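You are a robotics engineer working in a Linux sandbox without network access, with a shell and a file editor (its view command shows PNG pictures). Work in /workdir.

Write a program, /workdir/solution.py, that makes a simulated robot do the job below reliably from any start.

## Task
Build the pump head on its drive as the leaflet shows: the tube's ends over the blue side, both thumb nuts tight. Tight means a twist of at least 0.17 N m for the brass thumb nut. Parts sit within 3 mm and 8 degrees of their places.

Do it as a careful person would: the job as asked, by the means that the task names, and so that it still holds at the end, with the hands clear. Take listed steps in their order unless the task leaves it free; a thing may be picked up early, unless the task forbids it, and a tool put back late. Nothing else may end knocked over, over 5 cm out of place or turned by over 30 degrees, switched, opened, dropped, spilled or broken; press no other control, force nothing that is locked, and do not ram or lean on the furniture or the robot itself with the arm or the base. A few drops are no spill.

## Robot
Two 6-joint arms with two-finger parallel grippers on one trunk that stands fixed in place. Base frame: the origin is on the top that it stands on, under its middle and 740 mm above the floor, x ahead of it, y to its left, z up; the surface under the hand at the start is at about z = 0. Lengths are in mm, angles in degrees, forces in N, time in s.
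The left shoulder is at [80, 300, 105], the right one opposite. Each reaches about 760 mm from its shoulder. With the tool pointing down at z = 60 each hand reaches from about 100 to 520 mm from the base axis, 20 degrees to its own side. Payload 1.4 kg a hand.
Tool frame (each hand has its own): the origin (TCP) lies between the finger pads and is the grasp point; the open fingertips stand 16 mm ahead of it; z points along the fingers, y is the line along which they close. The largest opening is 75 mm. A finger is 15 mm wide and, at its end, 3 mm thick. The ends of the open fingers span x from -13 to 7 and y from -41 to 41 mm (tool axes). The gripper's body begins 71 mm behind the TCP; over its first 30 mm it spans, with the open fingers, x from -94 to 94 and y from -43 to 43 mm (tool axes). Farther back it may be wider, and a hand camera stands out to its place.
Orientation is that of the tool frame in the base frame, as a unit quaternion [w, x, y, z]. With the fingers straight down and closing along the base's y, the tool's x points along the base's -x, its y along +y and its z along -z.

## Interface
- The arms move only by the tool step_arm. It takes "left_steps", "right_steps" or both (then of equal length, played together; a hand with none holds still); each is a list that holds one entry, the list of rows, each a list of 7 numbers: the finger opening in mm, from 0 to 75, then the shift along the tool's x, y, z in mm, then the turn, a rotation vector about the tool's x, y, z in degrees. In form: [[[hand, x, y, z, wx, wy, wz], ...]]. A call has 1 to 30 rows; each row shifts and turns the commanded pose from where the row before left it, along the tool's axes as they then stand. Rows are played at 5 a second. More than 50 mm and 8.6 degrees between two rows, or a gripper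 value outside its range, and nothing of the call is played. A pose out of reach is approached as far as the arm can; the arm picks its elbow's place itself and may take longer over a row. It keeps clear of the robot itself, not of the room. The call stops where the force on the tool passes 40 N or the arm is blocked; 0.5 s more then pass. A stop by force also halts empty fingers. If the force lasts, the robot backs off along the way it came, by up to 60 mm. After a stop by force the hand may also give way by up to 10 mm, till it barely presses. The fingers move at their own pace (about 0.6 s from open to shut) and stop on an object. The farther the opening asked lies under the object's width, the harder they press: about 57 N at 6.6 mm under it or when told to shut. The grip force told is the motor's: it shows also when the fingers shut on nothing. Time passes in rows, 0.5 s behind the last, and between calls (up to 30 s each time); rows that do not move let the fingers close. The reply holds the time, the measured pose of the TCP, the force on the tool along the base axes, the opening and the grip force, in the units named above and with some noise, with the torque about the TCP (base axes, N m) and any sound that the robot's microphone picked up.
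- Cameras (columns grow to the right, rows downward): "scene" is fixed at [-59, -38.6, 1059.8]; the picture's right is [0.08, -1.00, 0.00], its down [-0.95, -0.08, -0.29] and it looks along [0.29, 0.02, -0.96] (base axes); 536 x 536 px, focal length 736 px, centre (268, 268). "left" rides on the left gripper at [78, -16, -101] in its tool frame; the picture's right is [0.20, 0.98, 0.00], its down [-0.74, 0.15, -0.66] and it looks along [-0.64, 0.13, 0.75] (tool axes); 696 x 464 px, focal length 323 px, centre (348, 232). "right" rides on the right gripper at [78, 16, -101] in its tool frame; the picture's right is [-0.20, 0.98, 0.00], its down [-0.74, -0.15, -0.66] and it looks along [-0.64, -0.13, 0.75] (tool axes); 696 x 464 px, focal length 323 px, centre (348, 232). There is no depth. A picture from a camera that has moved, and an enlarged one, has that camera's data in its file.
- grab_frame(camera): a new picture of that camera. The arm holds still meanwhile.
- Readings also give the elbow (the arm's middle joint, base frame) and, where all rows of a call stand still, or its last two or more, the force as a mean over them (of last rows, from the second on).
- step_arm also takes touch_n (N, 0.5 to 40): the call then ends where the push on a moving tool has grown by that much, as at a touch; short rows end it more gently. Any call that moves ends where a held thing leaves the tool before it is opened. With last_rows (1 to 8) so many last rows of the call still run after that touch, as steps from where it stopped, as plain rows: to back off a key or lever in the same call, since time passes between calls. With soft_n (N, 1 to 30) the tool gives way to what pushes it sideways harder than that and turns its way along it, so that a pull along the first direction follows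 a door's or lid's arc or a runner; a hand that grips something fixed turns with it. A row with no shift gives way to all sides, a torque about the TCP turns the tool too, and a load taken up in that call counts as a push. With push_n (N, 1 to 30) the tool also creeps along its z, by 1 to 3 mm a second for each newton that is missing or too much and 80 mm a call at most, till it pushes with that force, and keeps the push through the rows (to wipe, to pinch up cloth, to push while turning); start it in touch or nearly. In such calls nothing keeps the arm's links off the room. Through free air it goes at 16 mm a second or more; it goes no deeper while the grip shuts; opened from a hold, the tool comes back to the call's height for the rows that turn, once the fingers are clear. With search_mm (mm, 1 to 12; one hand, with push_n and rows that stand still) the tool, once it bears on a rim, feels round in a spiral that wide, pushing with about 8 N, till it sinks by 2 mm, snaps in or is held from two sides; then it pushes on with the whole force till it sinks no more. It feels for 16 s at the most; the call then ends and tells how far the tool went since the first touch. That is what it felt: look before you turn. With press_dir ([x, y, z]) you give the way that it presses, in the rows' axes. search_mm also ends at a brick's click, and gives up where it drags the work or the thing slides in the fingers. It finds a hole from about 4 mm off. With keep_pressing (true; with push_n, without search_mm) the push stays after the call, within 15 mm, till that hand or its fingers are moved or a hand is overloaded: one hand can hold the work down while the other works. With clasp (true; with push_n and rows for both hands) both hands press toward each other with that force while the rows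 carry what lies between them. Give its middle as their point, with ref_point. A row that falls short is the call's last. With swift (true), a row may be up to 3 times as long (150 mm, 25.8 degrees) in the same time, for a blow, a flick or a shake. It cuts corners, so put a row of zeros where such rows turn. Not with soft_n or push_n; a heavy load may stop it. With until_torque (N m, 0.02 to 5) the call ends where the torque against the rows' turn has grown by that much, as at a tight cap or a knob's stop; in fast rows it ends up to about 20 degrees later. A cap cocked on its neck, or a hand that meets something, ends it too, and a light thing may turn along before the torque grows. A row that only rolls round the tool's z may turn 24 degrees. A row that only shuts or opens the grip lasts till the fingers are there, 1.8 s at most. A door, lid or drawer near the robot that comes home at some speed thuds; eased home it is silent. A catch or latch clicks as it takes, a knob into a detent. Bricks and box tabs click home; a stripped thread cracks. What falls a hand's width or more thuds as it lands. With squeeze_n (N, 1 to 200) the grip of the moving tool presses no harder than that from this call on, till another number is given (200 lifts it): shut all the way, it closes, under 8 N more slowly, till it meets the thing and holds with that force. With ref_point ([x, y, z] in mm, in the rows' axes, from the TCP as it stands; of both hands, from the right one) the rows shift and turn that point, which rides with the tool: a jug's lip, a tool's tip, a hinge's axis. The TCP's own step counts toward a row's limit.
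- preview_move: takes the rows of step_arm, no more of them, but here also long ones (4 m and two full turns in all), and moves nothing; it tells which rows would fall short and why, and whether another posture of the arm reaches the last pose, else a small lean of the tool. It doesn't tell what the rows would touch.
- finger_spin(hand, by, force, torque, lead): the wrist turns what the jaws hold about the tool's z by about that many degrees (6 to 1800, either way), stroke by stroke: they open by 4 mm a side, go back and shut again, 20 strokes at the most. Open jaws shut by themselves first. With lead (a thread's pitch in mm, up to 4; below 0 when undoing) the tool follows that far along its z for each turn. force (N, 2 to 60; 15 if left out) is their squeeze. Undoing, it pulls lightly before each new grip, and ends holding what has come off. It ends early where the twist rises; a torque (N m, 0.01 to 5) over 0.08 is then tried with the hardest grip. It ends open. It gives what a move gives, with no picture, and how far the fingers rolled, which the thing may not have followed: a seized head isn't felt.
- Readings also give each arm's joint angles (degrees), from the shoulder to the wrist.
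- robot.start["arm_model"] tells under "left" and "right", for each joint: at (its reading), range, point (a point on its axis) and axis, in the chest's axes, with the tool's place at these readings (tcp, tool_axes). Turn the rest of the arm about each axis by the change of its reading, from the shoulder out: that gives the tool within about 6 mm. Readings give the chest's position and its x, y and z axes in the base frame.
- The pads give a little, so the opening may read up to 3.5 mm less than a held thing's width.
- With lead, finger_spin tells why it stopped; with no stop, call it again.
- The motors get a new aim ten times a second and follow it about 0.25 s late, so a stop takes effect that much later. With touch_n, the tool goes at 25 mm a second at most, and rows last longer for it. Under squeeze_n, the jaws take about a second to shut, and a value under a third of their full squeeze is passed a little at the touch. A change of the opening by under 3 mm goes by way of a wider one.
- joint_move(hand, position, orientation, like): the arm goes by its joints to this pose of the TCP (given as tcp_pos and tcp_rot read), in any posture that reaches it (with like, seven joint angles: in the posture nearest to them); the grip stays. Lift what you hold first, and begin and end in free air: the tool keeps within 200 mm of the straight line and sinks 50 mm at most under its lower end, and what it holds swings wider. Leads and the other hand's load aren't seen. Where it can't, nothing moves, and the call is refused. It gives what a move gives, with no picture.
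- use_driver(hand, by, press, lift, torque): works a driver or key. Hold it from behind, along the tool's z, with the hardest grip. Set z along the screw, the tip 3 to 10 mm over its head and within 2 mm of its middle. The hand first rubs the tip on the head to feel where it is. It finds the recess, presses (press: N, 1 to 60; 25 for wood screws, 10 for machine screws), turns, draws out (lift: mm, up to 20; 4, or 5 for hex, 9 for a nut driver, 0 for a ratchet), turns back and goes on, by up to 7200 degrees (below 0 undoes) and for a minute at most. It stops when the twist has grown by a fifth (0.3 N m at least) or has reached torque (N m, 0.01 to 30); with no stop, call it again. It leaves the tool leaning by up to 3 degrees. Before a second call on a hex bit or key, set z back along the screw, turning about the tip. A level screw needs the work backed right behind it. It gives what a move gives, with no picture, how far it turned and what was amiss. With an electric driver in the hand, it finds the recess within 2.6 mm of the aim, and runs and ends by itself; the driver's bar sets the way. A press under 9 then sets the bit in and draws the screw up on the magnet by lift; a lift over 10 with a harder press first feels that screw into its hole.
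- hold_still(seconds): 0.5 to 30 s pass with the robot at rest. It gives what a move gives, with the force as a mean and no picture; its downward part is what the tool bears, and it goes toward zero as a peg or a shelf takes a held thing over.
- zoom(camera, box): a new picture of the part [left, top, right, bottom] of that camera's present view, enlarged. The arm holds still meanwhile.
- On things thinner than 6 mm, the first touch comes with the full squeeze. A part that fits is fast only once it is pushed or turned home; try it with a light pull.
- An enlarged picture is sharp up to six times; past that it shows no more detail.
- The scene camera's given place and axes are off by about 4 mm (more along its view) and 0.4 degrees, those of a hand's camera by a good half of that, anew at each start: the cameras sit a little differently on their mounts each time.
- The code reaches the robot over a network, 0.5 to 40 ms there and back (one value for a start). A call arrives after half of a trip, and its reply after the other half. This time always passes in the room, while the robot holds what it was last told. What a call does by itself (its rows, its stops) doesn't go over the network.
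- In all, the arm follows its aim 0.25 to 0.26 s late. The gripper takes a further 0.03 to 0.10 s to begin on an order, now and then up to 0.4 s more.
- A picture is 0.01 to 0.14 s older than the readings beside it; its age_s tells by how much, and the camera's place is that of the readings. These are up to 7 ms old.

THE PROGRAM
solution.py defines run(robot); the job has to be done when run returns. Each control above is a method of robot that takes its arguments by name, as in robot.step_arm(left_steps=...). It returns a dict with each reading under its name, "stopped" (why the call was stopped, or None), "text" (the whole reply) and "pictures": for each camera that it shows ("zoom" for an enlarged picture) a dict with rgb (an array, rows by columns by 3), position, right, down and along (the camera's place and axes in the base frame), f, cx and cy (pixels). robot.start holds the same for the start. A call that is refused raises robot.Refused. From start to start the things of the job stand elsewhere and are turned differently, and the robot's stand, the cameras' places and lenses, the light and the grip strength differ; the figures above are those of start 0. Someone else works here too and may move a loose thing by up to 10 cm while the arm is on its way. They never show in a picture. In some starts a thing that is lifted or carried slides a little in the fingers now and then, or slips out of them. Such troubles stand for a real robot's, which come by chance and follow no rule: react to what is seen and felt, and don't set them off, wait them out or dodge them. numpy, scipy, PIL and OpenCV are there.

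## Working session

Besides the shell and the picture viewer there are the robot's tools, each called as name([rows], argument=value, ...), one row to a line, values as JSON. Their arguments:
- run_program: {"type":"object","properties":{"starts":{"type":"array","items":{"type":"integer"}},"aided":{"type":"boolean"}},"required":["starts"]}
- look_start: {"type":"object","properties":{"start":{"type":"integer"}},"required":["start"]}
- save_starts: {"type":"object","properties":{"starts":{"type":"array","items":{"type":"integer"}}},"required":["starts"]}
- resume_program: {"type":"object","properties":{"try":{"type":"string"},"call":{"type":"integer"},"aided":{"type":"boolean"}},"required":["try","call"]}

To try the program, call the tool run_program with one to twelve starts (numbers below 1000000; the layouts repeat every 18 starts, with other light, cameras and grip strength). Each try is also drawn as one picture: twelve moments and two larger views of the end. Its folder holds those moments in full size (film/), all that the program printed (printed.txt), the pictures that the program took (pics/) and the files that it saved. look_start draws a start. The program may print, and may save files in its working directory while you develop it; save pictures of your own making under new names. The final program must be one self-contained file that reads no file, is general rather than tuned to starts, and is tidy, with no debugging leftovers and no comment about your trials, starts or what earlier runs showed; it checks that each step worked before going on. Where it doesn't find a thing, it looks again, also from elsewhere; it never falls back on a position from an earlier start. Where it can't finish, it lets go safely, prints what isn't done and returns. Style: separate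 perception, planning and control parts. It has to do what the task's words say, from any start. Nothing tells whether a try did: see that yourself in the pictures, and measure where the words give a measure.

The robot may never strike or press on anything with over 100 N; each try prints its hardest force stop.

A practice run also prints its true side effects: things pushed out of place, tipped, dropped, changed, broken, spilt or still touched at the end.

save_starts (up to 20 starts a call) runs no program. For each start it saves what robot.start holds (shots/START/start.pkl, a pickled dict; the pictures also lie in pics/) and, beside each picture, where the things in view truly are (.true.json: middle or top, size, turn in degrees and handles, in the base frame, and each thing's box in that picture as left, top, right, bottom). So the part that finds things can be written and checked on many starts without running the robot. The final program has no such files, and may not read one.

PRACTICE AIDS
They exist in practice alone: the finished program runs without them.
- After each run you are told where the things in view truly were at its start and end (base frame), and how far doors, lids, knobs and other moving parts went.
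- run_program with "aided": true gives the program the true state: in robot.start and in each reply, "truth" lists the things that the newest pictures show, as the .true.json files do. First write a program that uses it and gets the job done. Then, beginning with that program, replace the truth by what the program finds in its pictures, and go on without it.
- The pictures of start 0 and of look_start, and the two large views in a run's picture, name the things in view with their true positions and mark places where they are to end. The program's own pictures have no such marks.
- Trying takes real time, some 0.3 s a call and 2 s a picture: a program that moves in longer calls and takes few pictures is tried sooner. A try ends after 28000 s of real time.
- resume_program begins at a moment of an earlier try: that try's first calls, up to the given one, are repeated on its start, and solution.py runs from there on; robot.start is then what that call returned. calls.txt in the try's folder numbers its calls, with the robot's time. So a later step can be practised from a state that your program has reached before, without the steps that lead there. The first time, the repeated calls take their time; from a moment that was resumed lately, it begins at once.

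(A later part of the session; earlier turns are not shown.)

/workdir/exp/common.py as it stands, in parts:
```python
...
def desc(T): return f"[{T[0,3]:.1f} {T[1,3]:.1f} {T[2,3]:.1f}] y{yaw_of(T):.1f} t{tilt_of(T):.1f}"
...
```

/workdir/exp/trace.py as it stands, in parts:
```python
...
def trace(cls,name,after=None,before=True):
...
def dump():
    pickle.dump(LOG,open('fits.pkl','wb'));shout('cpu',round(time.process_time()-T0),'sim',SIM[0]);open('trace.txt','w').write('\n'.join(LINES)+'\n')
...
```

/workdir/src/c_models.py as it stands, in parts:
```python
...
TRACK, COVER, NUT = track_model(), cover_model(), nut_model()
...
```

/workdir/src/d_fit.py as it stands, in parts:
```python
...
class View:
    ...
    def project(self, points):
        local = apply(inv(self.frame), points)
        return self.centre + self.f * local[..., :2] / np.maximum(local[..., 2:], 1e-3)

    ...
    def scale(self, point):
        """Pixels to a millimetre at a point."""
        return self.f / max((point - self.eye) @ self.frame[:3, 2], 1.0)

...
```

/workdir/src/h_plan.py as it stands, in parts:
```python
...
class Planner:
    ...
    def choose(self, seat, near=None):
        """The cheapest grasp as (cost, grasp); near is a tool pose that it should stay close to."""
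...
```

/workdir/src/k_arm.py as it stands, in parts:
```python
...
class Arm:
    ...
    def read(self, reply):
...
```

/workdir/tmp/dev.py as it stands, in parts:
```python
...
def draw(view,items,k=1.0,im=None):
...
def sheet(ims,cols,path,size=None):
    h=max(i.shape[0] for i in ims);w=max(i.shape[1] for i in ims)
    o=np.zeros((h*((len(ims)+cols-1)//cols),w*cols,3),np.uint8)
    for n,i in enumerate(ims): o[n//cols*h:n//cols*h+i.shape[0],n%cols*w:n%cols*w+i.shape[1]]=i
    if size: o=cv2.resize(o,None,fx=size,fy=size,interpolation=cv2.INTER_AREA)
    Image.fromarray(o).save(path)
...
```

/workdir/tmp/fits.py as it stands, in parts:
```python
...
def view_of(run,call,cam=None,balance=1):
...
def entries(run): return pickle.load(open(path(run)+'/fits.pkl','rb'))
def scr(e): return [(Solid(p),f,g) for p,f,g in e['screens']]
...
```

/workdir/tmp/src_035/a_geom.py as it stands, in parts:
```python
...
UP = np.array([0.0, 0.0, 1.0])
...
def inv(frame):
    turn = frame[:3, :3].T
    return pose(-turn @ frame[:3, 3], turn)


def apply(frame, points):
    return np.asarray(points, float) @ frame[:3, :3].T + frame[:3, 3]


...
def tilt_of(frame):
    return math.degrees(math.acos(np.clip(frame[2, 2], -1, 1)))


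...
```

View /workdir/tmp/a.png

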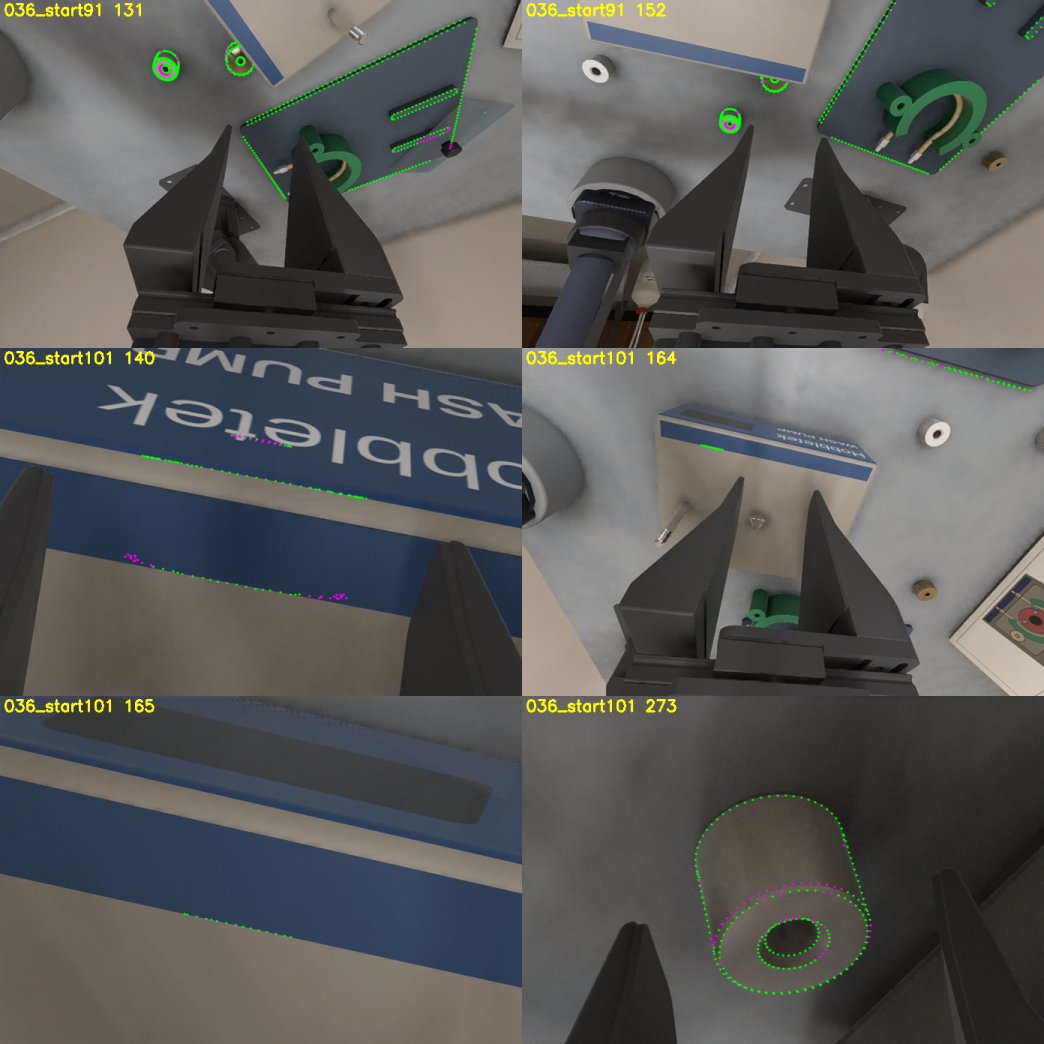

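```bash
cd /workdir; cat > tmp/g1.py <<'E'
__name__='x';exec(open('/workdir/tmp/fits.py').read())
for c in (131,152,173):
    es=[e for e in entries('036_start91') if e['call']==c]
    if not es: continue
    e=es[0];S=scr(e);D=S[1][1];tool=S[0][1]
    print(c,'drive',desc(D));print(' nut',desc(inv(D)@e['frame']));T=inv(D)@tool;print(' tool',T[:3,3],'x',T[:3,0],'z',T[:3,2])
E
python3 tmp/g1.py; awk '$1>=146 && $1<=157' runs/036_start91/trace.txt | grep choose; sed -n '/^class Solid/,/^class [A-R]/p' src/b_shapes.py | head -70; grep -n "" runs/036_start91/calls.txt | sed -n 150,158p
```

```text
131 drive [270.8 -30.8   0. ] yaw -77.4 tilt 0.00
 nut [ 54.5  -73.03   6.3 ] yaw 80.1 tilt 2.19
 tool [ 54.31 -70.91 143.73] x [-0.66  0.75 -0.08] z [ 0.18  0.05 -0.98]
152 drive [270.66 -30.79   0.  ] yaw -77.4 tilt 0.00
 nut [ 55.09 -71.37   4.75] yaw 79.7 tilt 0.16
 tool [ 49.1  -69.29 143.85] x [-0.03  1.    0.02] z [ 0.11  0.02 -0.99]
173 drive [270.7  -30.77   0.  ] yaw -77.4 tilt 0.00
 nut [ 57.56 -74.84  -1.03] yaw 80.6 tilt 4.76
 tool [ 48.59 -71.28 142.4 ] x [-0.66  0.74 -0.09] z [ 0.18  0.04 -0.98]
 146   188s    choose -> -1.0 197.1 lean 0
 146   188s    choose -> -1.0 4.2 lean 5
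 146   188s    choose -> -1.0 196.8 lean 0
 146   188s    choose -> -1.0 3.9 lean 5
 146   188s    choose -> -1.0 196.9 lean 0
 146   188s    choose -> -1.0 3.6 lean 5
 150   213s    choose -> 1.0 37.1 lean 0
 153   218s    choose -> 1.0 33.4 lean -5
class Solid:
    """A union of convex pieces, each given by its corners."""

    def __init__(self, pieces):
        self.pieces = [np.asarray(piece, float) for piece in pieces]
        planes = [np.unique(ConvexHull(piece).equations.round(5), axis=0) for piece in self.pieces]
        self.starts = np.cumsum([0] + [len(p) for p in planes[:-1]])
        self.planes = np.vstack(planes)
        corners = np.vstack(self.pieces)
        self.low, self.high = corners.min(0), corners.max(0)

    def distance(self, points, reach=40.0):
        """Signed distance of points, never too large, and cut off at the reach."""
        out = np.full(points.shape[:-1], reach)
        near = ((points > self.low - reach) & (points < self.high + reach)).all(-1)
        if near.any():
            heights = points[near] @ self.planes[:, :3].T + self.planes[:, 3]
            out[near] = np.minimum(np.maximum.reduceat(heights, self.starts, 1).min(1), reach)
        return out

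    def gaps(self, points, reach):
        """For each piece, the distance of the nearest point, cut off at the reach."""
        near = points[((points > self.low - reach) & (points < self.high + reach)).all(-1)]
        heights = near @ self.planes[:, :3].T + self.planes[:, 3]
        return np.maximum.reduceat(heights, self.starts, 1).min(0, initial=reach)

    def hides(self, points, eye, grown):
        """Which points the solid, grown by so many millimetres, hides from the eye."""
        height = points @ self.planes[:, :3].T + self.planes[:, 3] - grown
        rate = (eye - points) @ self.planes[:, :3].T
        cross = -height / np.where(np.abs(rate) < 1e-9, 1e-9, rate)
        enter = np.maximum.reduceat(np.where(rate <= -1e-9, cross, 0.0), self.starts, 1)
        leave = np.minimum.reduceat(np.where(rate > -1e-9, cross, 1.0), self.starts, 1)
        return (np.maximum(enter, 0) < np.minimum(leave, 1)).any(1)

    def cloud(self, step):
        """Points on the surface, about a step apart."""
        points = []
        for piece in self.pieces:
            for triangle in piece[ConvexHull(piece).simplices]:
                n = int(np.linalg.norm(triangle - np.roll(triangle, 1, 0), axis=1).max() / step * 1.5) + 1
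                i, j = np.triu_indices(n + 1)
                points.append(np.stack([i, j - i, n - j], 1) @ triangle / n)
        points = np.vstack(self.pieces + points)
        return points[np.unique(np.floor(points / step), axis=0, return_index=True)[1]]


# What an edge looks like: the colour mix that is higher on its inner side. ANY takes every step in colour.
ANY = (0.0, 0.0, 0.0)
LIGHT = (0.33, 0.34, 0.33)
DARK = (-0.33, -0.34, -0.33)
RED = (0.7, -0.35, -0.35)
GREEN = (-0.7, 0.8, -0.1)
BLUE = (-0.8, 0.0, 0.5)


class Edge:
150:150 214.4 s zoom
151:151 218.3 s step_arm
152:152 218.3 s grab_frame
153:153 218.8 s zoom
154:154 223.3 s step_arm
155:155 224.8 s step_arm
156:156 224.8 s zoom
157:157 226.4 s step_arm
158:158 227.6 s step_arm
```

```bash
cd /workdir; for r in 94:81:260 99:41:140; do IFS=: read s a b <<< $r; echo == $s; awk -v a=$a -v b=$b '$1>=a && $1<=b' runs/036_start$s/trace.txt | grep "plan ->\|see_loose\|faces\|SETBACK\|put_down\|see_held\|lower\|choose.*lean" | grep -v "choose.*inf" | cut -c1-150 | awk '/choose/{l=$0;next} /see_loose|lower/{if(l)print l;l=""} {print}' | sed 's/moved.*//' | head -60; done
```

```text
== 94
  93   134s  plan -> (right nut[207.0 -387.2 -4.3] y-3.5 t1.5 seat[-54.   0.  97.]) cpu 84
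 100   146s     refine nut faces s0.39 v1.0 pic100 
 100   146s     refine nut faces s0.77 v1.0 pic100 
  97   140s    choose -> -1.0 3.0 lean 0
 100   146s   r see_loose -> nut[206.6 -388.1 10.7] y-71.3 t178.7
 100   146s   SETBACK in pick the nut cannot be grasped as it lies
 108   152s  plan -> (right nut[206.6 -388.1 10.7] y-71.3 t178.7 spot[395.0 -225.0 0.0] y0.0 t0.0) cpu 97
 115   168s     refine nut faces s0.48 v1.0 pic115 
 115   168s     refine nut faces s0.83 v1.0 pic115 
 112   164s    choose -> -1.0 14.0 lean 30
 115   168s   r see_loose -> nut[204.9 -388.4 10.6] y36.0 t176.3
 115   168s    choose -> -1.0 7.4 lean 30
 124   181s   r lower -> 2.9
 127   184s   r see_held -> hold [ 3.76 -0.24  6.98] axis [-30.04  -2.26  48.74] width 23.5
 127   184s r put_down ((spot[395.0 -225.0 0.0] y0.0 t0.0))
 135   196s  plan -> (right nut[387.6 -226.2 11.8] y9.5 t90.0 spot[395.0 -225.0 0.0] y0.0 t0.0) cpu 108
 138   206s     refine nut faces s0.78 v1.0 pic138 
 138   206s     refine nut faces s0.29 v1.0 pic138 
 135   196s    choose -> -1.0 15.5 lean 90
 138   206s   r see_loose -> nut[387.2 -231.1 11.8] y14.8 t89.9
 138   206s    choose -> -1.0 16.1 lean 90
 146   221s   r lower -> -3.1
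 149   224s   r see_held -> hold [ 9.05 -0.14  9.17] axis [-57.3    0.05  -0.29] width 23.2
 149   224s r put_down ((spot[395.0 -225.0 0.0] y0.0 t0.0))
 157   232s  plan -> (right nut[387.7 -226.9 11.8] y14.5 t90.0 spot[395.0 -225.0 0.0] y0.0 t0.0) cpu 121
 160   242s     refine nut faces s0.82 v1.0 pic160 
 160   242s     refine nut faces s0.18 v1.0 pic160 
 157   232s    choose -> -1.0 15.5 lean 90
 160   242s   r see_loose -> nut[387.6 -229.0 11.8] y21.7 t90.3
 160   242s    choose -> -1.0 16.8 lean 90
 167   252s   r lower -> -3.8
 170   255s   r see_held -> hold [ 9.42 -0.12  8.45] axis [-57.3   -0.08  -0.56] width 23.2
 170   255s r put_down ((spot[395.0 -225.0 0.0] y0.0 t0.0))
 178   263s  plan -> (right nut[387.7 -226.9 11.8] y14.6 t90.0 spot[380.0 -225.0 0.0] y0.0 t0.0) cpu 131
 181   273s     refine nut faces s0.81 v1.0 pic181 
 181   273s     refine nut faces s0.27 v1.0 pic181 
 178   263s    choose -> -1.0 15.5 lean 90
 181   273s   r see_loose -> nut[386.1 -226.7 11.9] y8.9 t90.4
 181   273s    choose -> -1.0 16.6 lean 90
 189   290s   r lower -> -3.0
 192   293s   r see_held -> hold [11.51 -0.09  9.3 ] axis [-57.3   -0.18  -0.22] width 23.2
 192   293s r put_down ((spot[380.0 -225.0 0.0] y0.0 t0.0))
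 200   301s  plan -> (right nut[372.7 -226.8 11.8] y13.7 t90.0 spot[380.0 -225.0 0.0] y0.0 t0.0) cpu 147
 203   311s     refine nut faces s0.23 v1.0 pic203 
 203   311s     refine nut faces s0.31 v1.0 pic203 
 200   301s    choose -> -1.0 15.5 lean 90
 203   311s   r see_loose -> nut[395.7 -229.7 12.1] y-158.0 t92.4
 206   314s     refine nut faces s0.50 v1.0 pic206 
 206   314s     refine nut faces s0.84 v1.0 pic206 
 203   311s    choose -> -1.0 7.4 lean -50
 206   314s   r see_loose -> nut[378.2 -231.8 11.8] y7.4 t89.7
 209   316s     refine nut faces s0.83 v1.0 pic209 
 209   316s     refine nut faces s0.45 v1.0 pic209 
 206   314s    choose -> -1.0 20.8 lean 75
 209   316s   r see_loose -> nut[377.0 -233.4 11.8] y6.9 t89.9
 209   316s   SETBACK in pick the nut looks different from each side
 217   325s  plan -> (right nut[377.0 -233.4 11.8] y6.9 t89.9 spot[125.0 0.0 0.0] y0.0 t0.0) cpu 162
 224   341s     refine nut faces s0.77 v1.0 pic224 
 224   341s     refine nut faces s0.22 v1.0 pic224 
 221   338s    choose -> -1.0 19.4 lean 90
== 99
  57    78s  plan -> (right nut[310.7 -106.5 -0.6] y0.9 t0.8 seat[-54.   0.  97.]) cpu 50
  64    91s     refine nut faces s0.23 v1.0 pic64 
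  64    91s     refine nut faces s0.86 v1.0 pic64 
  61    85s    choose -> -1.0 4.3 lean 5
  64    91s   r see_loose -> nut[319.0 -101.4 14.4] y97.1 t179.7
  64    91s   SETBACK in pick the nut cannot be grasped as it lies
  74    97s  plan -> (right nut[319.0 -101.4 14.4] y97.1 t179.7 spot[365.0 -120.0 0.0] y0.0 t0.0) cpu 70
  81   124s     refine nut faces s0.33 v1.0 pic81 
  81   124s     refine nut faces s0.67 v1.0 pic81 
  78   118s    choose -> -1.0 3.4 lean 30
  81   124s   r see_loose -> nut[314.3 -105.4 -0.5] y2.2 t9.7
  84   128s     refine nut faces s0.34 v1.0 pic84 
  84   128s     refine nut faces s0.83 v1.0 pic84 
  81   124s    choose -> -1.0 10.8 lean -10
  84   128s   r see_loose -> nut[315.9 -102.0 14.4] y18.3 t179.0
  87   133s     refine nut faces s0.70 v1.0 pic87 
  87   133s     refine nut faces s0.61 v1.0 pic87 
  84   128s    choose -> -1.0 6.4 lean 30
  87   133s   r see_loose -> nut[314.8 -102.9 14.3] y-68.3 t175.1
  87   133s   SETBACK in pick the nut looks different from each side
  97   140s  plan -> (right nut[314.8 -102.9 14.3] y-68.3 t175.1 spot[365.0 -120.0 0.0] y0.0 t0.0) cpu 93
 104   167s     refine nut faces s0.67 v1.0 pic104 
 104   167s     refine nut faces s0.62 v1.0 pic104 
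 101   161s    choose -> -1.0 5.5 lean 30
 104   167s   r see_loose -> nut[315.4 -102.9 14.3] y-57.7 t175.0
 104   167s    choose -> -1.0 5.1 lean 30
 112   179s   r lower -> 2.4
 115   182s   r see_held -> hold [ 3.86 -0.11  6.01] axis [-28.81  -3.96  49.37] width 23.2
 115   182s r put_down ((spot[365.0 -120.0 0.0] y0.0 t0.0))
 116   185s   SETBACK in travel the right arm was stopped on its way: stopped in row 9 (right hand): the held thing left the tool; the commanded pose 
 132   191s  plan -> (right nut[370.1 -92.9 -0.1] y-8.8 t1.2 seat[-54.   0.  97.]) cpu 100
 139   204s     refine nut faces s0.15 v1.0 pic139 
 139   204s     refine nut faces s0.87 v1.0 pic139 
 136   199s    choose -> -1.0 2.6 lean 5
 139   204s   r see_loose -> nut[375.2 -85.9 14.9] y64.1 t179.5
 139   204s   SETBACK in pick the nut cannot be grasped as it lies
```

```bash
cd /workdir; cat > tmp/s2.sh <<'E'
#!/bin/bash
# usage: s2.sh run from to
awk -v a=$2 -v b=$3 '$1>=a && $1<=b' runs/$1/trace.txt | grep "plan ->\|see_loose\|faces\|SETBACK\|put_down\|see_held\|lower\|choose.*lean\|examine\|scan from\|see_fallen\|hunt\|DROP\|see_placed" | grep -v "choose.*inf\|examine drive\|hunt drive" | cut -c1-${4:-130} | awk '/choose/{l=$0;next} /see_loose|lower/{if(l)print l;l=""} {print}' | sed 's/   */ /g'
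E
chmod +x tmp/s2.sh; tmp/s2.sh 036_start92 525 604; echo; tmp/s2.sh 036_start98 400 450; echo; tmp/s2.sh 036_start91 178 192
```

```text
 525 723s DROPPED roller from [333. 142. 124.] [([301.0, 147.0, 67.0], 90), ([361.0, 148.0, 74.0], 0), ([336.0, 130.0, 74.0]
 525 723s SETBACK in insert dev drop
 531 730s l see_fallen (roller)
 536 733s examine roller s0.83 v0.9 [368.4 144.2 71.0] y-0.0 t3.1
 536 733s examine roller s0.80 v0.9 [344.1 126.6 70.5] y2.0 t3.1
 536 733s examine roller s0.67 v1.0 [302.4 142.4 67.9] y0.8 t91.0
 536 733s examine roller s0.82 v0.9 [344.2 126.5 70.2] y0.0 t3.1
 536 733s examine roller s0.67 v1.0 [302.3 142.5 68.4] y3.1 t90.6
 537 745s r see_fallen (roller)
 542 749s examine roller s0.81 v0.9 [368.4 143.4 70.6] y0.0 t3.1
 542 749s examine roller s0.79 v1.0 [343.3 125.9 71.8] y-0.0 t3.3
 542 749s examine roller s0.69 v1.0 [302.5 142.3 68.0] y-0.5 t93.2
 542 749s examine roller s0.71 v0.7 [346.0 125.5 68.3] y0.6 t6.9
 542 749s examine roller s0.66 v1.0 [302.0 142.3 69.0] y2.3 t90.2
 546 749s plan -> (left roller[302.5 142.3 68.0] y-0.5 t93.2 spot[170.0 45.0 0.0] y0.0 t0.0) cpu 316
 549 775s hunt roller s0.82 v1.0 pic549 moved [-11.1 -3.2 -2.2 0.6 -6.1 -0. ]
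 550 775s hunt roller s0.58 v1.0 pic550 moved [ 1.9 0.2 0.8 -0.7 -1.1 -2.2]
 547 773s choose -> 1.0 27.7 lean 75
 550 775s SETBACK in see_loose the roller is not where it was
 556 782s l see_fallen (roller)
 561 786s examine roller s0.84 v0.9 [369.9 144.7 69.7] y-0.0 t2.8
 561 786s examine roller s0.84 v0.9 [369.7 145.0 70.5] y-0.0 t2.9
 561 786s examine roller s0.82 v0.9 [345.0 127.8 70.9] y-0.0 t2.9
 561 786s examine roller s0.72 v0.9 [302.9 143.3 69.2] y2.9 t88.3
 561 786s examine roller s0.87 v0.9 [345.2 127.3 70.0] y-6.2 t2.9
 561 786s examine roller s0.74 v0.9 [318.5 144.2 70.8] y-179.8 t87.1
 565 786s plan -> (right roller[318.5 144.2 70.8] y-179.8 t87.1 spot[170.0 45.0 0.0] y0.0 t0.0) cpu 341
 572 819s hunt roller s0.78 v0.8 pic572 moved [-4.5 2. -1.3 -1.2 1.7 0. ]
 573 819s hunt roller s0.62 v0.8 pic573 moved [ 2.3 -0.4 0.5 -0.4 -0. 0. ]
 570 816s choose -> -1.0 34.8 lean 70
 573 819s r see_loose -> roller[319.1 143.4 71.1] y-178.2 t88.7
 573 819s choose -> -1.0 32.5 lean 65
 583 835s r lower -> 11.2
 583 835s SETBACK in pick the fingers do not get down beside the roller
 594 847s plan -> (right roller[317.0 144.1 69.4] y-178.2 t89.8 spot[110.0 0.0 0.0] y0.0 t0.0) cpu 353
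 600 867s hunt roller s0.72 v0.0 pic600 moved [-10.7 0.6 11.2 -0. 0. -0. ]
 600 867s hunt roller s0.86 v0.1 pic600 moved [-0.2 -1.7 0.2 0.2 0.1 0. ]
 600 867s hunt roller s0.77 v0.1 pic600 moved [ 0.7 0.8 -2.4 76.7 0.1 0.1]
 598 862s choose -> -1.0 33.1 lean -55
 601 867s r see_loose -> roller[308.7 142.3 61.5] y0.0 t0.9
 603 870s hunt roller s0.78 v0.9 pic603 moved [ 32. -21.4 12.8 0.7 0.4 -4.7]
 604 870s hunt roller s0.64 v0.9 pic604 moved [ 2.8 1.4 -2.3 0.3 -1. 2.5]
 601 867s choose -> -1.0 14.6 lean 30
 604 870s SETBACK in see_loose the roller is not where it was

 400 599s DROPPED roller from [ 289. -120. 117.] [([275.0, -126.0, 74.0], 0), ([294.0, -151.0, 74.0], 0), ([302.0, -134.0, 
 400 599s SETBACK in insert dev drop
 407 609s r see_fallen (roller)
 412 613s examine roller s0.67 v1.0 [328.6 -45.1 64.6] y2.1 t0.9
 412 613s examine roller s0.61 v1.0 [320.1 -55.7 80.7] y50.2 t105.7
 412 613s examine roller s0.71 v0.9 [306.5 -126.9 78.2] y164.1 t90.2
 412 613s examine roller s0.80 v0.9 [291.1 -141.4 69.1] y0.0 t3.0
 416 613s plan -> (left roller[306.5 -126.9 78.2] y164.1 t90.2 spot[185.0 0.0 0.0] y0.0 t0.0) cpu 222
 423 647s hunt roller s0.74 v0.1 pic423 moved [11.5 -3.8 4.7 -0. 0.7 0. ]
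 423 647s hunt roller s0.77 v0.0 pic423 moved [-12.2 10.5 -15.1 3.2 -6.3 8. ]
 423 647s hunt roller s0.71 v1.0 pic423 moved [-31. -1.8 4.3 6.8 10.2 8.3]
 424 647s hunt roller s0.71 v0.0 pic424 moved [-4. 0.3 4.4 -4.1 -2.5 2.6]
 421 642s choose -> 1.0 103.7 lean -55
 424 647s SETBACK in see_loose the roller is not where it was
 431 660s l see_fallen (roller)
 436 665s examine roller s0.74 v0.9 [307.5 -125.4 76.1] y162.9 t89.7
 436 665s examine roller s0.64 v0.7 [291.6 -140.2 67.2] y-0.0 t0.4
 440 665s plan -> (right roller[307.5 -125.4 76.1] y162.9 t89.7 spot[110.0 0.0 0.0] y0.0 t0.0) cpu 251
 447 696s hunt roller s0.71 v0.9 pic447 moved [-2.1 -4.2 -0.5 0.2 1.1 -0. ]
 447 696s hunt roller s0.81 v0.3 pic447 moved [-11.8 6.4 -10.9 -6.7 2.1 0. ]
 447 696s hunt roller s0.73 v0.9 pic447 moved [ 0.3 -4.5 2.7 -72.4 0.9 -0.5]
 448 696s hunt roller s0.67 v0.6 pic448 moved [-11.8 3.4 11.7 6.5 -5.8 1.6]
 445 694s choose -> -1.0 92.4 lean -62
 448 696s SETBACK in see_loose the roller is not where it was

 178 274s SETBACK in settle the left arm has met something
 184 278s plan -> (left rotor[130.8 257.5 12.3] y7.9 t5.6 spot[95.0 90.0 0.0] y0.0 t0.0) cpu 151
 184 278s SETBACK in pick the rotor cannot be grasped as it lies
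 190 291s SETBACK in plan the rotor is out of reach
```

```bash
cd /workdir; python3 tmp/fits.py 036_start92:536,550,573 036_start98:412,423,447 0.75; awk '$1>=178 && $1<=192' runs/036_start91/trace.txt | cut -c1-170 | tail -32
```

```text
 182   278s      choose -> -1.0 inf 
 183   278s      choose -> 1.0 473.4 lean -20
 183   278s      choose -> 1.0 6.1 lean 0
 183   278s      choose -> 1.0 149.8 lean -20
 183   278s      choose -> 1.0 5.8 lean 0
 183   278s      choose -> 1.0 617.1 lean -20
 183   278s      choose -> 1.0 5.8 lean 0
 184   278s      choose -> 1.0 473.4 lean -20
 184   278s      choose -> -1.0 6.1 lean 0
 184   278s      choose -> 1.0 149.8 lean -20
 184   278s      choose -> -1.0 4.1 lean 0
 184   278s      choose -> 1.0 137.8 lean -20
 184   278s      choose -> -1.0 18.9 lean 0
 184   278s    plan -> (left rotor[130.8 257.5 12.3] y7.9 t5.6 spot[95.0 90.0 0.0] y0.0 t0.0) cpu 151
 184   278s   l pick (rotor[130.8 257.5 12.3] y7.9 t5.6 spot[95.0 90.0 0.0] y0.0 t0.0)
 184   278s      choose -> 1.0 inf 
 184   278s     SETBACK in pick the rotor cannot be grasped as it lies
 184   278s  recover ()
 184   278s   l get_clear ()
 186   284s   r get_clear ()
 188   286s  locate_drive ()
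 188   286s    withdraw ()
 189   291s     l travel -> q [ -9. -29.  99.  83.  90.  -1.] at [242. 332. 243.]
 190   291s     examine drive s0.95 v1.0 [270.8 -30.9 6.4] y-77.4 t0.5
 190   291s  mount (seat[ 0.  0. 58.])
 190   291s    plan (seat[ 0.  0. 58.])
 190   291s      choose -> 1.0 inf 
 190   291s      choose -> -1.0 inf 
 190   291s     SETBACK in plan the rotor is out of reach
 190   291s  recover ()
 190   291s   l get_clear ()
 192   295s   r get_clear ()
```

View /workdir/tmp/a.png

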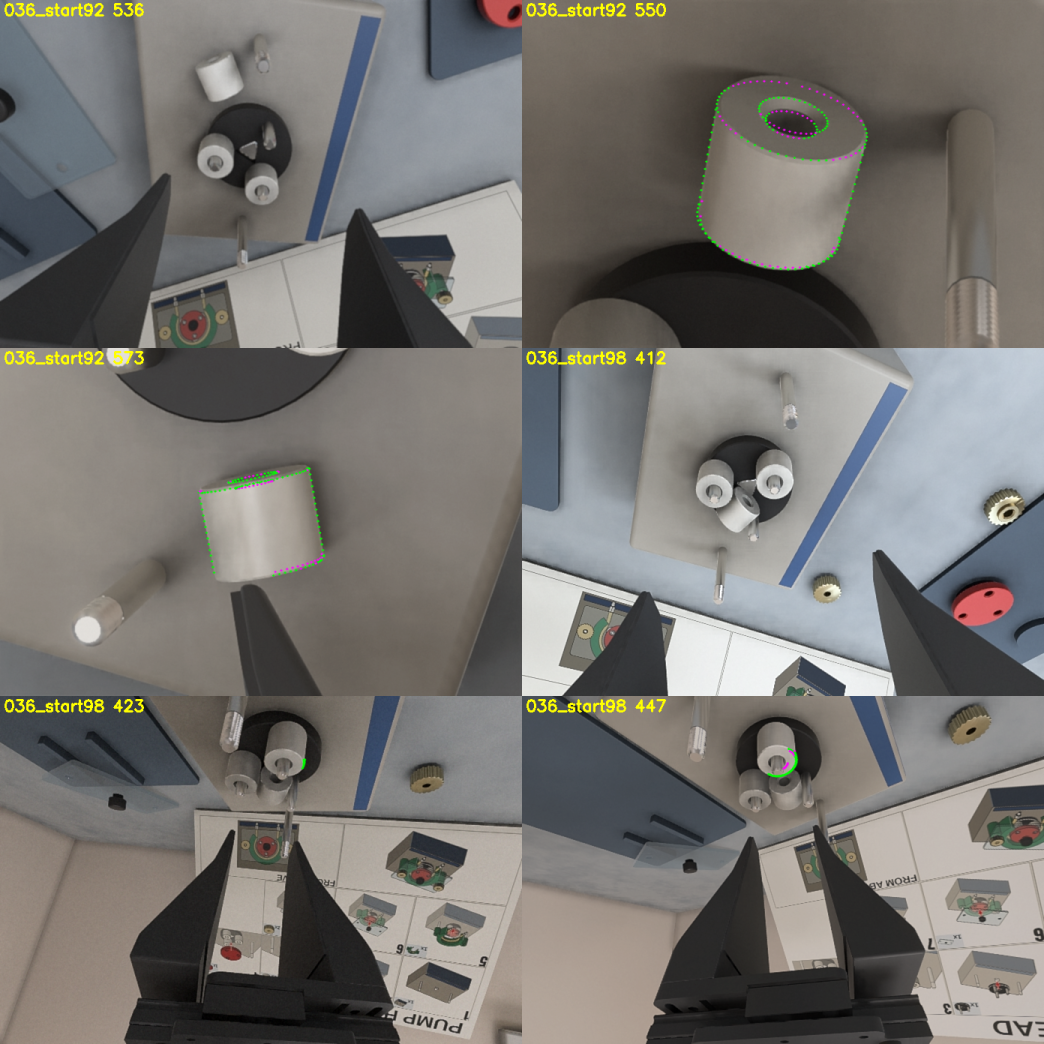

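```bash
cd /workdir
awk '$1>=109 && $1<=116' runs/036_start99/trace.txt | grep -v "refine\|choose" | cut -c1-150; grep "lower ->" -B1 runs/036_start9[0678]/trace.txt -h | grep -v "^--" | paste - - | awk '{print $1,$7,$8,$9,$10,$11,$12,$13,$14,$NF}' | head -30; tmp/s2.sh 036_start101 67 135 110| head -30; tmp/s2.sh 036_start92 95 260 110 | grep -v "examine.*s0.5" | head -40
```

```text
 110   176s   r settle -> miss [-2.14 -0.22 -3.05] rot [-0.12 -1.06  0.61]
 111   178s   r slide -> miss [-0.94  0.13  2.38] F [0.2, -1.1, 2.7] T [-0.02, -0.11, 0.02]
 112   179s   r lower -> 2.4
 114   182s   r slide -> miss [ -1.26  -0.37 -10.67] F [-0.7, -0.1, -1.8] T [0.05, -0.02, 0.05]
 115   182s     hunt nut s0.58 v0.7 pic115 moved [-0.4 -0.5  3.9 -1.1 -3.4  0. ]
 115   182s   r see_held -> hold [ 3.86 -0.11  6.01] axis [-28.81  -3.96  49.37] width 23.2
 115   182s r put_down ((spot[365.0 -120.0 0.0] y0.0 t0.0))
 116   185s   !! stopped step_arm stopped in row 9 (right hand): the held thing left the tool; the commanded pose is now the measured one
 116   185s   SETBACK in travel the right arm was stopped on its way: stopped in row 9 (right hand): the held thing left the tool; the commanded pose 
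 116   185s  recover ()
 116   185s   l get_clear ()
26 [ 0.99 -0.9 4.53] F [0.4, -1.6, 1.5] 2.0
66 [ 1.37 -0.78 7.89] F [-0.4, 0.7, 1.8] 3.7
86 [ 0.36 -1.4 3.88] F [-0.2, 0.7, 0.6] -1.6
139 [ 0.59 -0.59 3.67] F [-0.9, -0.4, 0.9] -0.7
163 [ 0.11 -2.39 1.49] F [0.0, -1.2, 0.8] 1.5
182 [ 0.07 -2.21 2.61] F [-0.2, 0.3, 1.9] -0.2
276 [0.53 1.97 0.73] F [-0.5, 0.2, 0.9] T 0.7
293 [1.16 0.6 0.56] F [-0.8, -0.4, 1.9] T 0.6
326 [ 1.08 -1.17 3.29] F [-0.6, 0.1, 0.8] -1.4
61 [ 0.17 -0.56 1.25] F [0.2, 0.1, 0.9] 1.3
97 [-0.98 0.47 -1.67] F [1.5, 0.3, 0.7] T -1.7
130 [ 0.5 -1.1 2.8] F [0.5, 0.2, 0.9] -2.8
177 [ 0.21 -0.68 1.19] F [0.2, 0.5, 1.2] 1.2
200 [ 0.31 -0.98 1.26] F [-0.2, -0.4, 0.1] 1.3
218 [ 0.11 -1.68 1.51] F [0.6, 0.5, 0.6] 1.5
239 [2.52 0.21 3.9 ] F [-0.1, 0.0, -0.1] -0.3
277 [ 0.5 -0.66 3.33] F [0.6, -0.7, 1.4] -0.6
65 [ 0.03 -1.81 4.34] F [0.1, 0.1, 0.6] -2.6
113 [ 0.12 0.23 -0.21] F [0.3, -1.4, 2.8] -0.2
137 [-0.87 -1.19 -0.5 ] F [-0.2, 0.1, -0.1] -0.5
156 [ 0.2 -1.33 5.68] F [0.7, -0.3, 0.3] -4.2
190 [-0.02 -3.68 3.96] F [-0.5, -0.1, 1.4] T -4.0
212 [-0.95 0.66 0.6 ] F [0.5, 0.2, 0.9] 0.6
241 [-0.49 -0.69 -0.69] F [-0.6, -0.8, 1.5] T -0.7
268 [ 0.81 -0.05 1.77] F [1.2, 0.5, 0.8] 1.8
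46 [0.76 0.37 0.91] F [0.6, -0.2, 0.4] T 0.9
96 [-0.83 0.08 -0.18] F [-0.9, 2.4, 3.1] T -0.2
167 [-1. 0.49 1.18] F [-0.9, 0.6, 0.1] T 1.2
190 [-0.35 0.64 -0.03] F [-0.8, -0.5, 0.9] T -0.0
213 [-0.02 -0.06 -0.39] F [0.5, 0.5, -0.4] T -0.4
 67 127s DROPPED nut from [ 326. -376. 98.] [([429.0, -117.0, 8.0], 0), ([306.0, -370.0, 19.0], 90)]
 79 136s examine nut s0.67 v1.0 [308.8 -369.4 18.0] y167.0 t86.3
 79 136s scan from [ 385. -246. 286.] cpu 1 (() (nut[308.8 -369.4 18.0] y167.0 t86.3))
 85 141s examine nut s0.63 v1.0 [305.5 -369.1 18.9] y170.1 t88.2
 85 141s scan from [ 202. -248. 283.] cpu 1 (() (nut[305.5 -369.1 18.9] y170.1 t88.2))
 91 146s examine nut s0.76 v1.0 [310.1 -369.9 18.5] y167.4 t85.1
 91 146s scan from [ 327. -476. 272.] cpu 1 (() (nut[310.1 -369.9 18.5] y167.4 t85.1))
 97 150s examine nut s0.63 v1.0 [292.9 -367.2 16.4] y-12.3 t87.9
 97 150s scan from [ 232. -429. 278.] cpu 1 (() (nut[292.9 -367.2 16.4] y-12.3 t87.9))
 103 155s examine nut s0.67 v1.0 [310.6 -372.6 19.7] y171.5 t95.6
 103 155s scan from [ 290. -231. 280.] cpu 1 (() (nut[310.6 -372.6 19.7] y171.5 t95.6))
 109 158s examine nut s0.60 v1.0 [309.8 -370.7 18.9] y168.8 t88.6
 109 158s examine nut s0.87 v1.0 [432.3 -113.7 2.9] y1.1 t2.1
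 109 158s examine nut s0.57 v1.0 [425.3 -118.1 10.5] y31.8 t88.7
 109 158s scan from [ 210. -313. 282.] cpu 1 (() ())
 115 162s examine nut s0.95 v0.9 [424.2 -115.0 -0.8] y1.6 t1.1
 115 162s scan from [ 294. -225. 279.] cpu 1 (() ())
 121 166s examine nut s0.89 v0.9 [425.3 -115.0 -0.8] y1.3 t0.4
 121 166s scan from [ 241. -140. 281.] cpu 1 (() ())
 122 169s l see_fallen (nut)
 127 172s examine nut s0.76 v1.0 [255.2 44.4 71.6] y88.0 t100.9
 127 172s examine nut s0.77 v1.0 [238.8 46.8 74.8] y88.4 t101.0
 127 172s examine nut s0.78 v1.0 [221.0 48.6 74.6] y89.4 t101.0
 127 172s examine nut s0.77 v1.0 [200.4 51.8 79.8] y100.9 t101.0
 127 172s examine nut s0.69 v1.0 [262.2 42.9 67.6] y85.6 t100.9
 127 172s examine nut s0.58 v0.7 [122.9 35.9 67.2] y-5.3 t89.0
 127 172s examine nut s0.61 v0.8 [121.9 25.3 55.4] y-5.2 t88.9
 127 172s examine nut s0.59 v0.5 [147.6 -17.6 41.2] y-175.9 t90.9
 131 172s plan -> (left nut[221.0 48.6 74.6] y89.4 t101.0 spot[65.0 -90.0 0.0] y0.0 t0.0) cpu 132
 133 203s hunt nut s0.42 v0.2 pic133 moved [ 27.8 -17.1 -13.9 2.7 7.9 -1.8]
 95 147s DROPPED nut from [156. 75. 106.] [([65.0, 254.0, 8.0], 180), ([339.0, -223.0, 14.0], 0)]
 111 154s scan from [-221. 53. 1386.] cpu 1 (() ())
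 117 164s scan from [160. -20. 278.] cpu 1 (() ())
 123 168s scan from [ 158. -117. 275.] cpu 1 (() ())
 129 172s scan from [ 50. -55. 276.] cpu 0 (() ())
 135 177s scan from [194. 82. 291.] cpu 1 (() ())
 142 187s scan from [315. 51. 288.] cpu 1 (() ())
 148 191s scan from [-43. 121. 295.] cpu 0 (() ())
 154 196s scan from [ 391. -253. 279.] cpu 0 (() ())
 155 199s l see_fallen (nut)
 160 201s examine nut s0.68 v1.0 [322.8 202.8 63.0] y66.3 t73.5
 161 218s r see_fallen (nut)
 166 222s examine nut s0.63 v0.6 [347.3 205.4 90.7] y170.5 t117.0
 166 222s examine nut s0.69 v0.8 [305.4 170.2 79.6] y154.8 t77.8
 166 222s examine nut s0.64 v1.0 [301.3 155.6 91.0] y152.0 t77.7
 166 222s SETBACK in plan no nut can be found
 182 242s scan from [-221. 53. 1386.] cpu 3 (() ())
 188 252s scan from [160. -17. 278.] cpu 1 (() ())
 194 257s scan from [ 158. -114. 278.] cpu 0 (() ())
 200 261s scan from [ 50. -49. 275.] cpu 0 (() ())
 206 266s scan from [195. 87. 290.] cpu 0 (() ())
 213 275s scan from [316. 56. 286.] cpu 0 (() ())
 219 279s scan from [144. 131. 288.] cpu 0 (() ())
 225 283s scan from [ 394. -251. 276.] cpu 0 (() ())
 226 286s l see_fallen (nut)
 231 288s l see_fallen (nut)
 236 303s examine nut s0.74 v0.9 [418.9 181.1 64.8] y-112.7 t87.5
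 236 303s examine nut s0.74 v0.9 [408.6 185.9 66.4] y-114.5 t87.5
 236 303s examine nut s0.78 v1.0 [394.1 192.9 71.8] y-114.7 t87.6
 236 303s examine nut s0.77 v1.0 [377.7 200.7 75.4] y-115.3 t87.6
 236 303s examine nut s0.81 v1.0 [355.4 211.1 75.8] y-115.2 t87.6
 236 303s examine nut s0.69 v0.6 [330.8 222.4 74.3] y-114.5 t87.6
 236 303s examine nut s0.74 v1.0 [405.1 167.3 67.9] y65.9 t89.1
 236 303s examine nut s0.72 v1.0 [384.2 176.6 72.3] y66.7 t92.4
 236 303s examine nut s0.82 v1.0 [373.0 182.3 76.6] y66.9 t89.4
 236 303s examine nut s0.75 v1.0 [347.6 194.1 70.7] y67.3 t89.5
 236 303s examine nut s0.76 v0.8 [320.9 79.8 67.0] y50.9 t116.6
 236 303s examine nut s0.70 v0.6 [293.4 165.2 45.7] y140.9 t94.7
 236 303s examine nut s0.67 v0.8 [329.5 73.2 62.2] y59.0 t116.9
 236 303s examine nut s0.69 v0.6 [286.1 149.4 44.8] y140.1 t94.7
```

```bash
cd /workdir; sed -n '/^class Edge/,$p' src/b_shapes.py; cat tmp/b3.py; grep -n "def tool_down" -A6 src/a_geom.py; grep -n "def inverse" -A32 src/a_geom.py
```

```text
class Edge:
    """A fixed edge: points along it, and at each the way toward its outer side."""

    def __init__(self, points, tangents, outward, look, weight, sunk=0.0):
        self.points, self.tangents, self.outward = np.broadcast_arrays(points, unit(tangents), outward)
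        self.look, self.weight, self.sunk = look, weight, sunk

    def seen_from(self, eye):
        return self.points, self.tangents, self.outward


class Outline(Edge):
    """Where the view grazes a round rod; for a rounded corner, only on the quarter that faces the given way."""

    def __init__(self, start, end, radius, look, weight=1.0, facing=None, step=2.0):
        axis = line(start, end, UP, look, weight, step)
        super().__init__(axis.points, axis.tangents, axis.outward, look, weight)
        self.radius, self.facing = radius, facing

    def seen_from(self, eye):
        axis = self.tangents[0]
        toward = eye - self.points[0]
        toward = toward - axis * (toward @ axis)
        sine = min(self.radius / max(np.linalg.norm(toward), 1e-6), 1.0)
        normals = [unit(toward) * sine + side * math.sqrt(1 - sine * sine) * np.cross(axis, unit(toward))
                   for side in (1, -1)]
        normals = [n for n in normals if sine < 0.9 and (self.facing is None or n @ unit(self.facing) > 0.7)]
        outward = np.repeat(np.reshape(normals, (-1, 3)), len(self.points), 0)
        points = np.tile(self.points, (len(normals), 1)) + self.radius * outward
        return points, np.broadcast_to(axis, points.shape), outward


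class Raised:
    """An edge of a part that stands so high on the thing that carries it."""

    def __init__(self, edge, height, weight):
        self.edge, self.shift = edge, UP * height
        self.look, self.weight, self.sunk = edge.look, edge.weight * weight, edge.sunk

    def seen_from(self, eye):
        points, tangents, outward = self.edge.seen_from(eye - self.shift)
        return points + self.shift, tangents, outward


def line(start, end, outward, look, weight=1.0, step=2.0):
    start, end = np.array(start, float), np.array(end, float)
    count = max(3, int(np.linalg.norm(end - start) / step))
    share = (np.arange(count)[:, None] + 0.5) / count
    return Edge(start + share * (end - start), end - start, np.array(outward, float), look, weight)


def ring(radius, z, look, centre=(0, 0), weight=1.0, start=0.0, end=360.0, step=2.0, sunk=0.0):
    count = max(20, int(radius * math.radians(end - start) / step))
    points = around(radius, z, centre, start, end, count)
    outward = unit(points - [*centre, z])
    return Edge(points, np.cross(UP, outward), outward, look, weight, sunk)


def polygon(corners, look, weight=1.0, step=2.0, trim=0.5):
    """The sides of a level polygon whose corners run counterclockwise."""
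    corners = np.array(corners, float)
    return [line(a + trim * unit(b - a), b - trim * unit(b - a), np.cross(unit(b - a), UP), look, weight, step)
            for a, b in zip(corners, np.roll(corners, -1, 0))]


def knurl(root, tip, z, look, weight=1.0, teeth=20, foot=6.5, crest=2.3):
    """The toothed outline of a knurled rim; foot and crest are a tooth's half widths in degrees."""
    corners = np.array([around(r, z, start=360 * i / teeth + a, end=360 * i / teeth + a, count=1)[0] for i in range(teeth)
                        for r, a in ((root, -foot), (tip, -crest), (tip, crest), (root, foot))])
    sides = np.roll(corners, -1, 0) - corners
    return Edge(corners + sides / 2, sides, np.cross(unit(sides), UP), look, weight)


def rectangle(x0, x1, y0, y1, z):
    return [[x0, y0, z], [x1, y0, z], [x1, y1, z], [x0, y1, z]]


def upright(radius, low, high, look, centre=(0, 0), weight=1.0, step=2.0):
    return Outline([*centre, low], [*centre, high], radius, look, weight, step=step)


class Model:
    """A thing's shape in its own frame (origin under its middle), with the edges that a camera can follow.

    The period is the turn after which it looks the same; the detail is the size of small features that tell its place.
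    """

    def __init__(self, name, pieces, edges, period=360.0, height=None, detail=np.inf):
        self.name, self.solid, self.edges, self.period, self.detail = name, Solid(pieces), edges, period, detail
        self.height = height or self.solid.high[2]
        self.corners = np.vstack(pieces)
        self.radius = np.linalg.norm(self.corners[:, :2], axis=1).max()

    def cloud(self):
        return self.solid.cloud(max(6.0, self.radius / 6))
import sys;sys.argv=sys.argv[:1]
exec(open('/workdir/tmp/fits.py').read())
out=[]
for run in sorted(glob.glob('/workdir/runs/03[05]_start*')):
    L=entries(run);lines=open(run+'/trace.txt').read().split('\n')
    for l in lines:
        if 'see_loose -> nut' in l:
            call=int(l.split()[0]);e=max([x for x in L if x['call']==call and x['model']=='nut'],key=lambda x:x['score'])
            v=view_of(run,call,e['cam'],e['balance'])
            a,b=[refine(v,NUT_FACES,T,[0.3]*6,0.5,scr(e)).score for T in (e['frame'],e['frame']@NUT_TURNED_OVER)]
            out.append((round(a-b,2),round(a,2),round(b,2),run[-11:],call))
print(len(out));print([tuple(map(str,o)) for o in sorted(out)[:7]])
72:def tool_down(heading, lean=0.0):
73-    """Fingers down, the hand camera looking along the heading; a lean swings the fingertips that way."""
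74-    return rot([0, 0, heading]) @ rot([0, 180 - lean, 0])
75-
76-
77-class Kinematics:
78-    """Closed-form kinematics of one arm. Its bias is how far the six joints and the base truly stand from the readings."""
121:    def inverse(self, frames):
122-        """Joint angles for one pose or a stack of poses; not-a-number where it is too far."""
123-        x, z = frames[..., :3, 0], frames[..., :3, 2]
124-        wrist = frames[..., :3, :3] @ self.wrist + frames[..., :3, 3] - [*self.base, 0] - self.bias[6:]
125-        azimuth = np.arctan2(wrist[..., 1], wrist[..., 0])
126-        c, s = np.cos(azimuth), np.sin(azimuth)
127-        out, across = np.stack([c, s, 0 * c], -1), np.stack([-s, c, 0 * c], -1)
128-        pitch = np.arctan2((z * out).sum(-1), z[..., 2]) % (2 * np.pi)
129-        swing = np.arcsin(np.clip((z * across).sum(-1), -1, 1))
130-        r = np.hypot(wrist[..., 0], wrist[..., 1]) - self.shoulder[0] - self.link * np.sin(pitch)
131-        h = wrist[..., 2] - self.shoulder[2] - self.link * np.cos(pitch)
132-        with np.errstate(invalid="ignore"):
133-            bend = np.arccos((r * r + h * h - self.upper ** 2 - self.fore ** 2) / (2 * self.upper * self.fore))
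134-        lift = np.arctan2(r, h) - np.arctan2(self.fore * np.sin(bend), self.upper + self.fore * np.cos(bend))
135-        elbow = bend - self.crank + np.pi / 2
136-        normal = out * np.cos(pitch)[..., None] - UP * np.sin(pitch)[..., None]
137-        roll = np.arctan2((np.cross(normal, x) * z).sum(-1), (normal * x).sum(-1))
138-        return np.degrees(np.stack([-self.side * azimuth, lift, elbow, pitch - lift - elbow,
139-                                    np.pi / 2 + self.side * swing, -self.side * roll], -1)) - self.bias[:6]
140-
141-    def margin(self, joints):
142-        """Degrees to the nearest joint limit or to a stretched elbow; negative where out of reach."""
143-        low = np.maximum(self.limits[:, 0], [-150, -90, 24, -90, 0, -180])
144-        room = np.minimum(joints - low, self.limits[:, 1] - joints).min(-1)
145-        return np.nan_to_num(room, nan=-90.0)
```

```bash
cd /workdir; ls runs/036_start99/pics | sed -n 1,400p | sed 's/^[0-9]*_//' | sort | uniq -c; cat > tmp/b4.py <<'E'
import sys;args=sys.argv[1:];sys.argv=sys.argv[:1]
exec(open('/workdir/tmp/fits.py').read())
out=[];ims=[]
for run in sorted(glob.glob('/workdir/runs/036_start*')):
    L=entries(run)
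    for call in sorted({e['call'] for e in L if e['model']=='nut faces'}):
        es=[x for x in L if x['call']==call and x['model']=='nut'];e=max(es,key=lambda x:x['score'])
        f=[x['score'] for x in L if x['call']==call and x['model']=='nut faces']
        if e['score']<0.55 or max(f)==0: continue
        v=view_of(run,call,e['cam'],e['balance']);out.append((run[-11:],call))
        im=draw(v,[(NUT,e['frame'],scr(e))]);c=v.project(apply(e['frame'],UP*8)).astype(int);h=int(v.scale(e['frame'][:3,3])*19)
        im=cv2.resize(np.pad(im,((400,400),(400,400),(0,0)))[400+c[1]-h:400+c[1]+h,400+c[0]-h:400+c[0]+h],(170,170),interpolation=cv2.INTER_AREA)
        cv2.putText(im,f"{len(out)-1} t{tilt_of(e['frame']):.0f} {f[0]:.2f} {f[1]:.2f}",(2,14),0,.45,(255,255,0),1);ims.append(im)
pickle.dump(out,open('tmp/b4.pkl','wb'));sheet(ims,10,'tmp/a.png');print(len(out))
E
export OMP_NUM_THREADS=1 OPENBLAS_NUM_THREADS=1; python3 tmp/b4.py
```

```text
      6 left.json
      6 left.png
     12 right.json
     12 right.png
     12 scene.json
     12 scene.png
    132 zoom.json
    132 zoom.png
84
```

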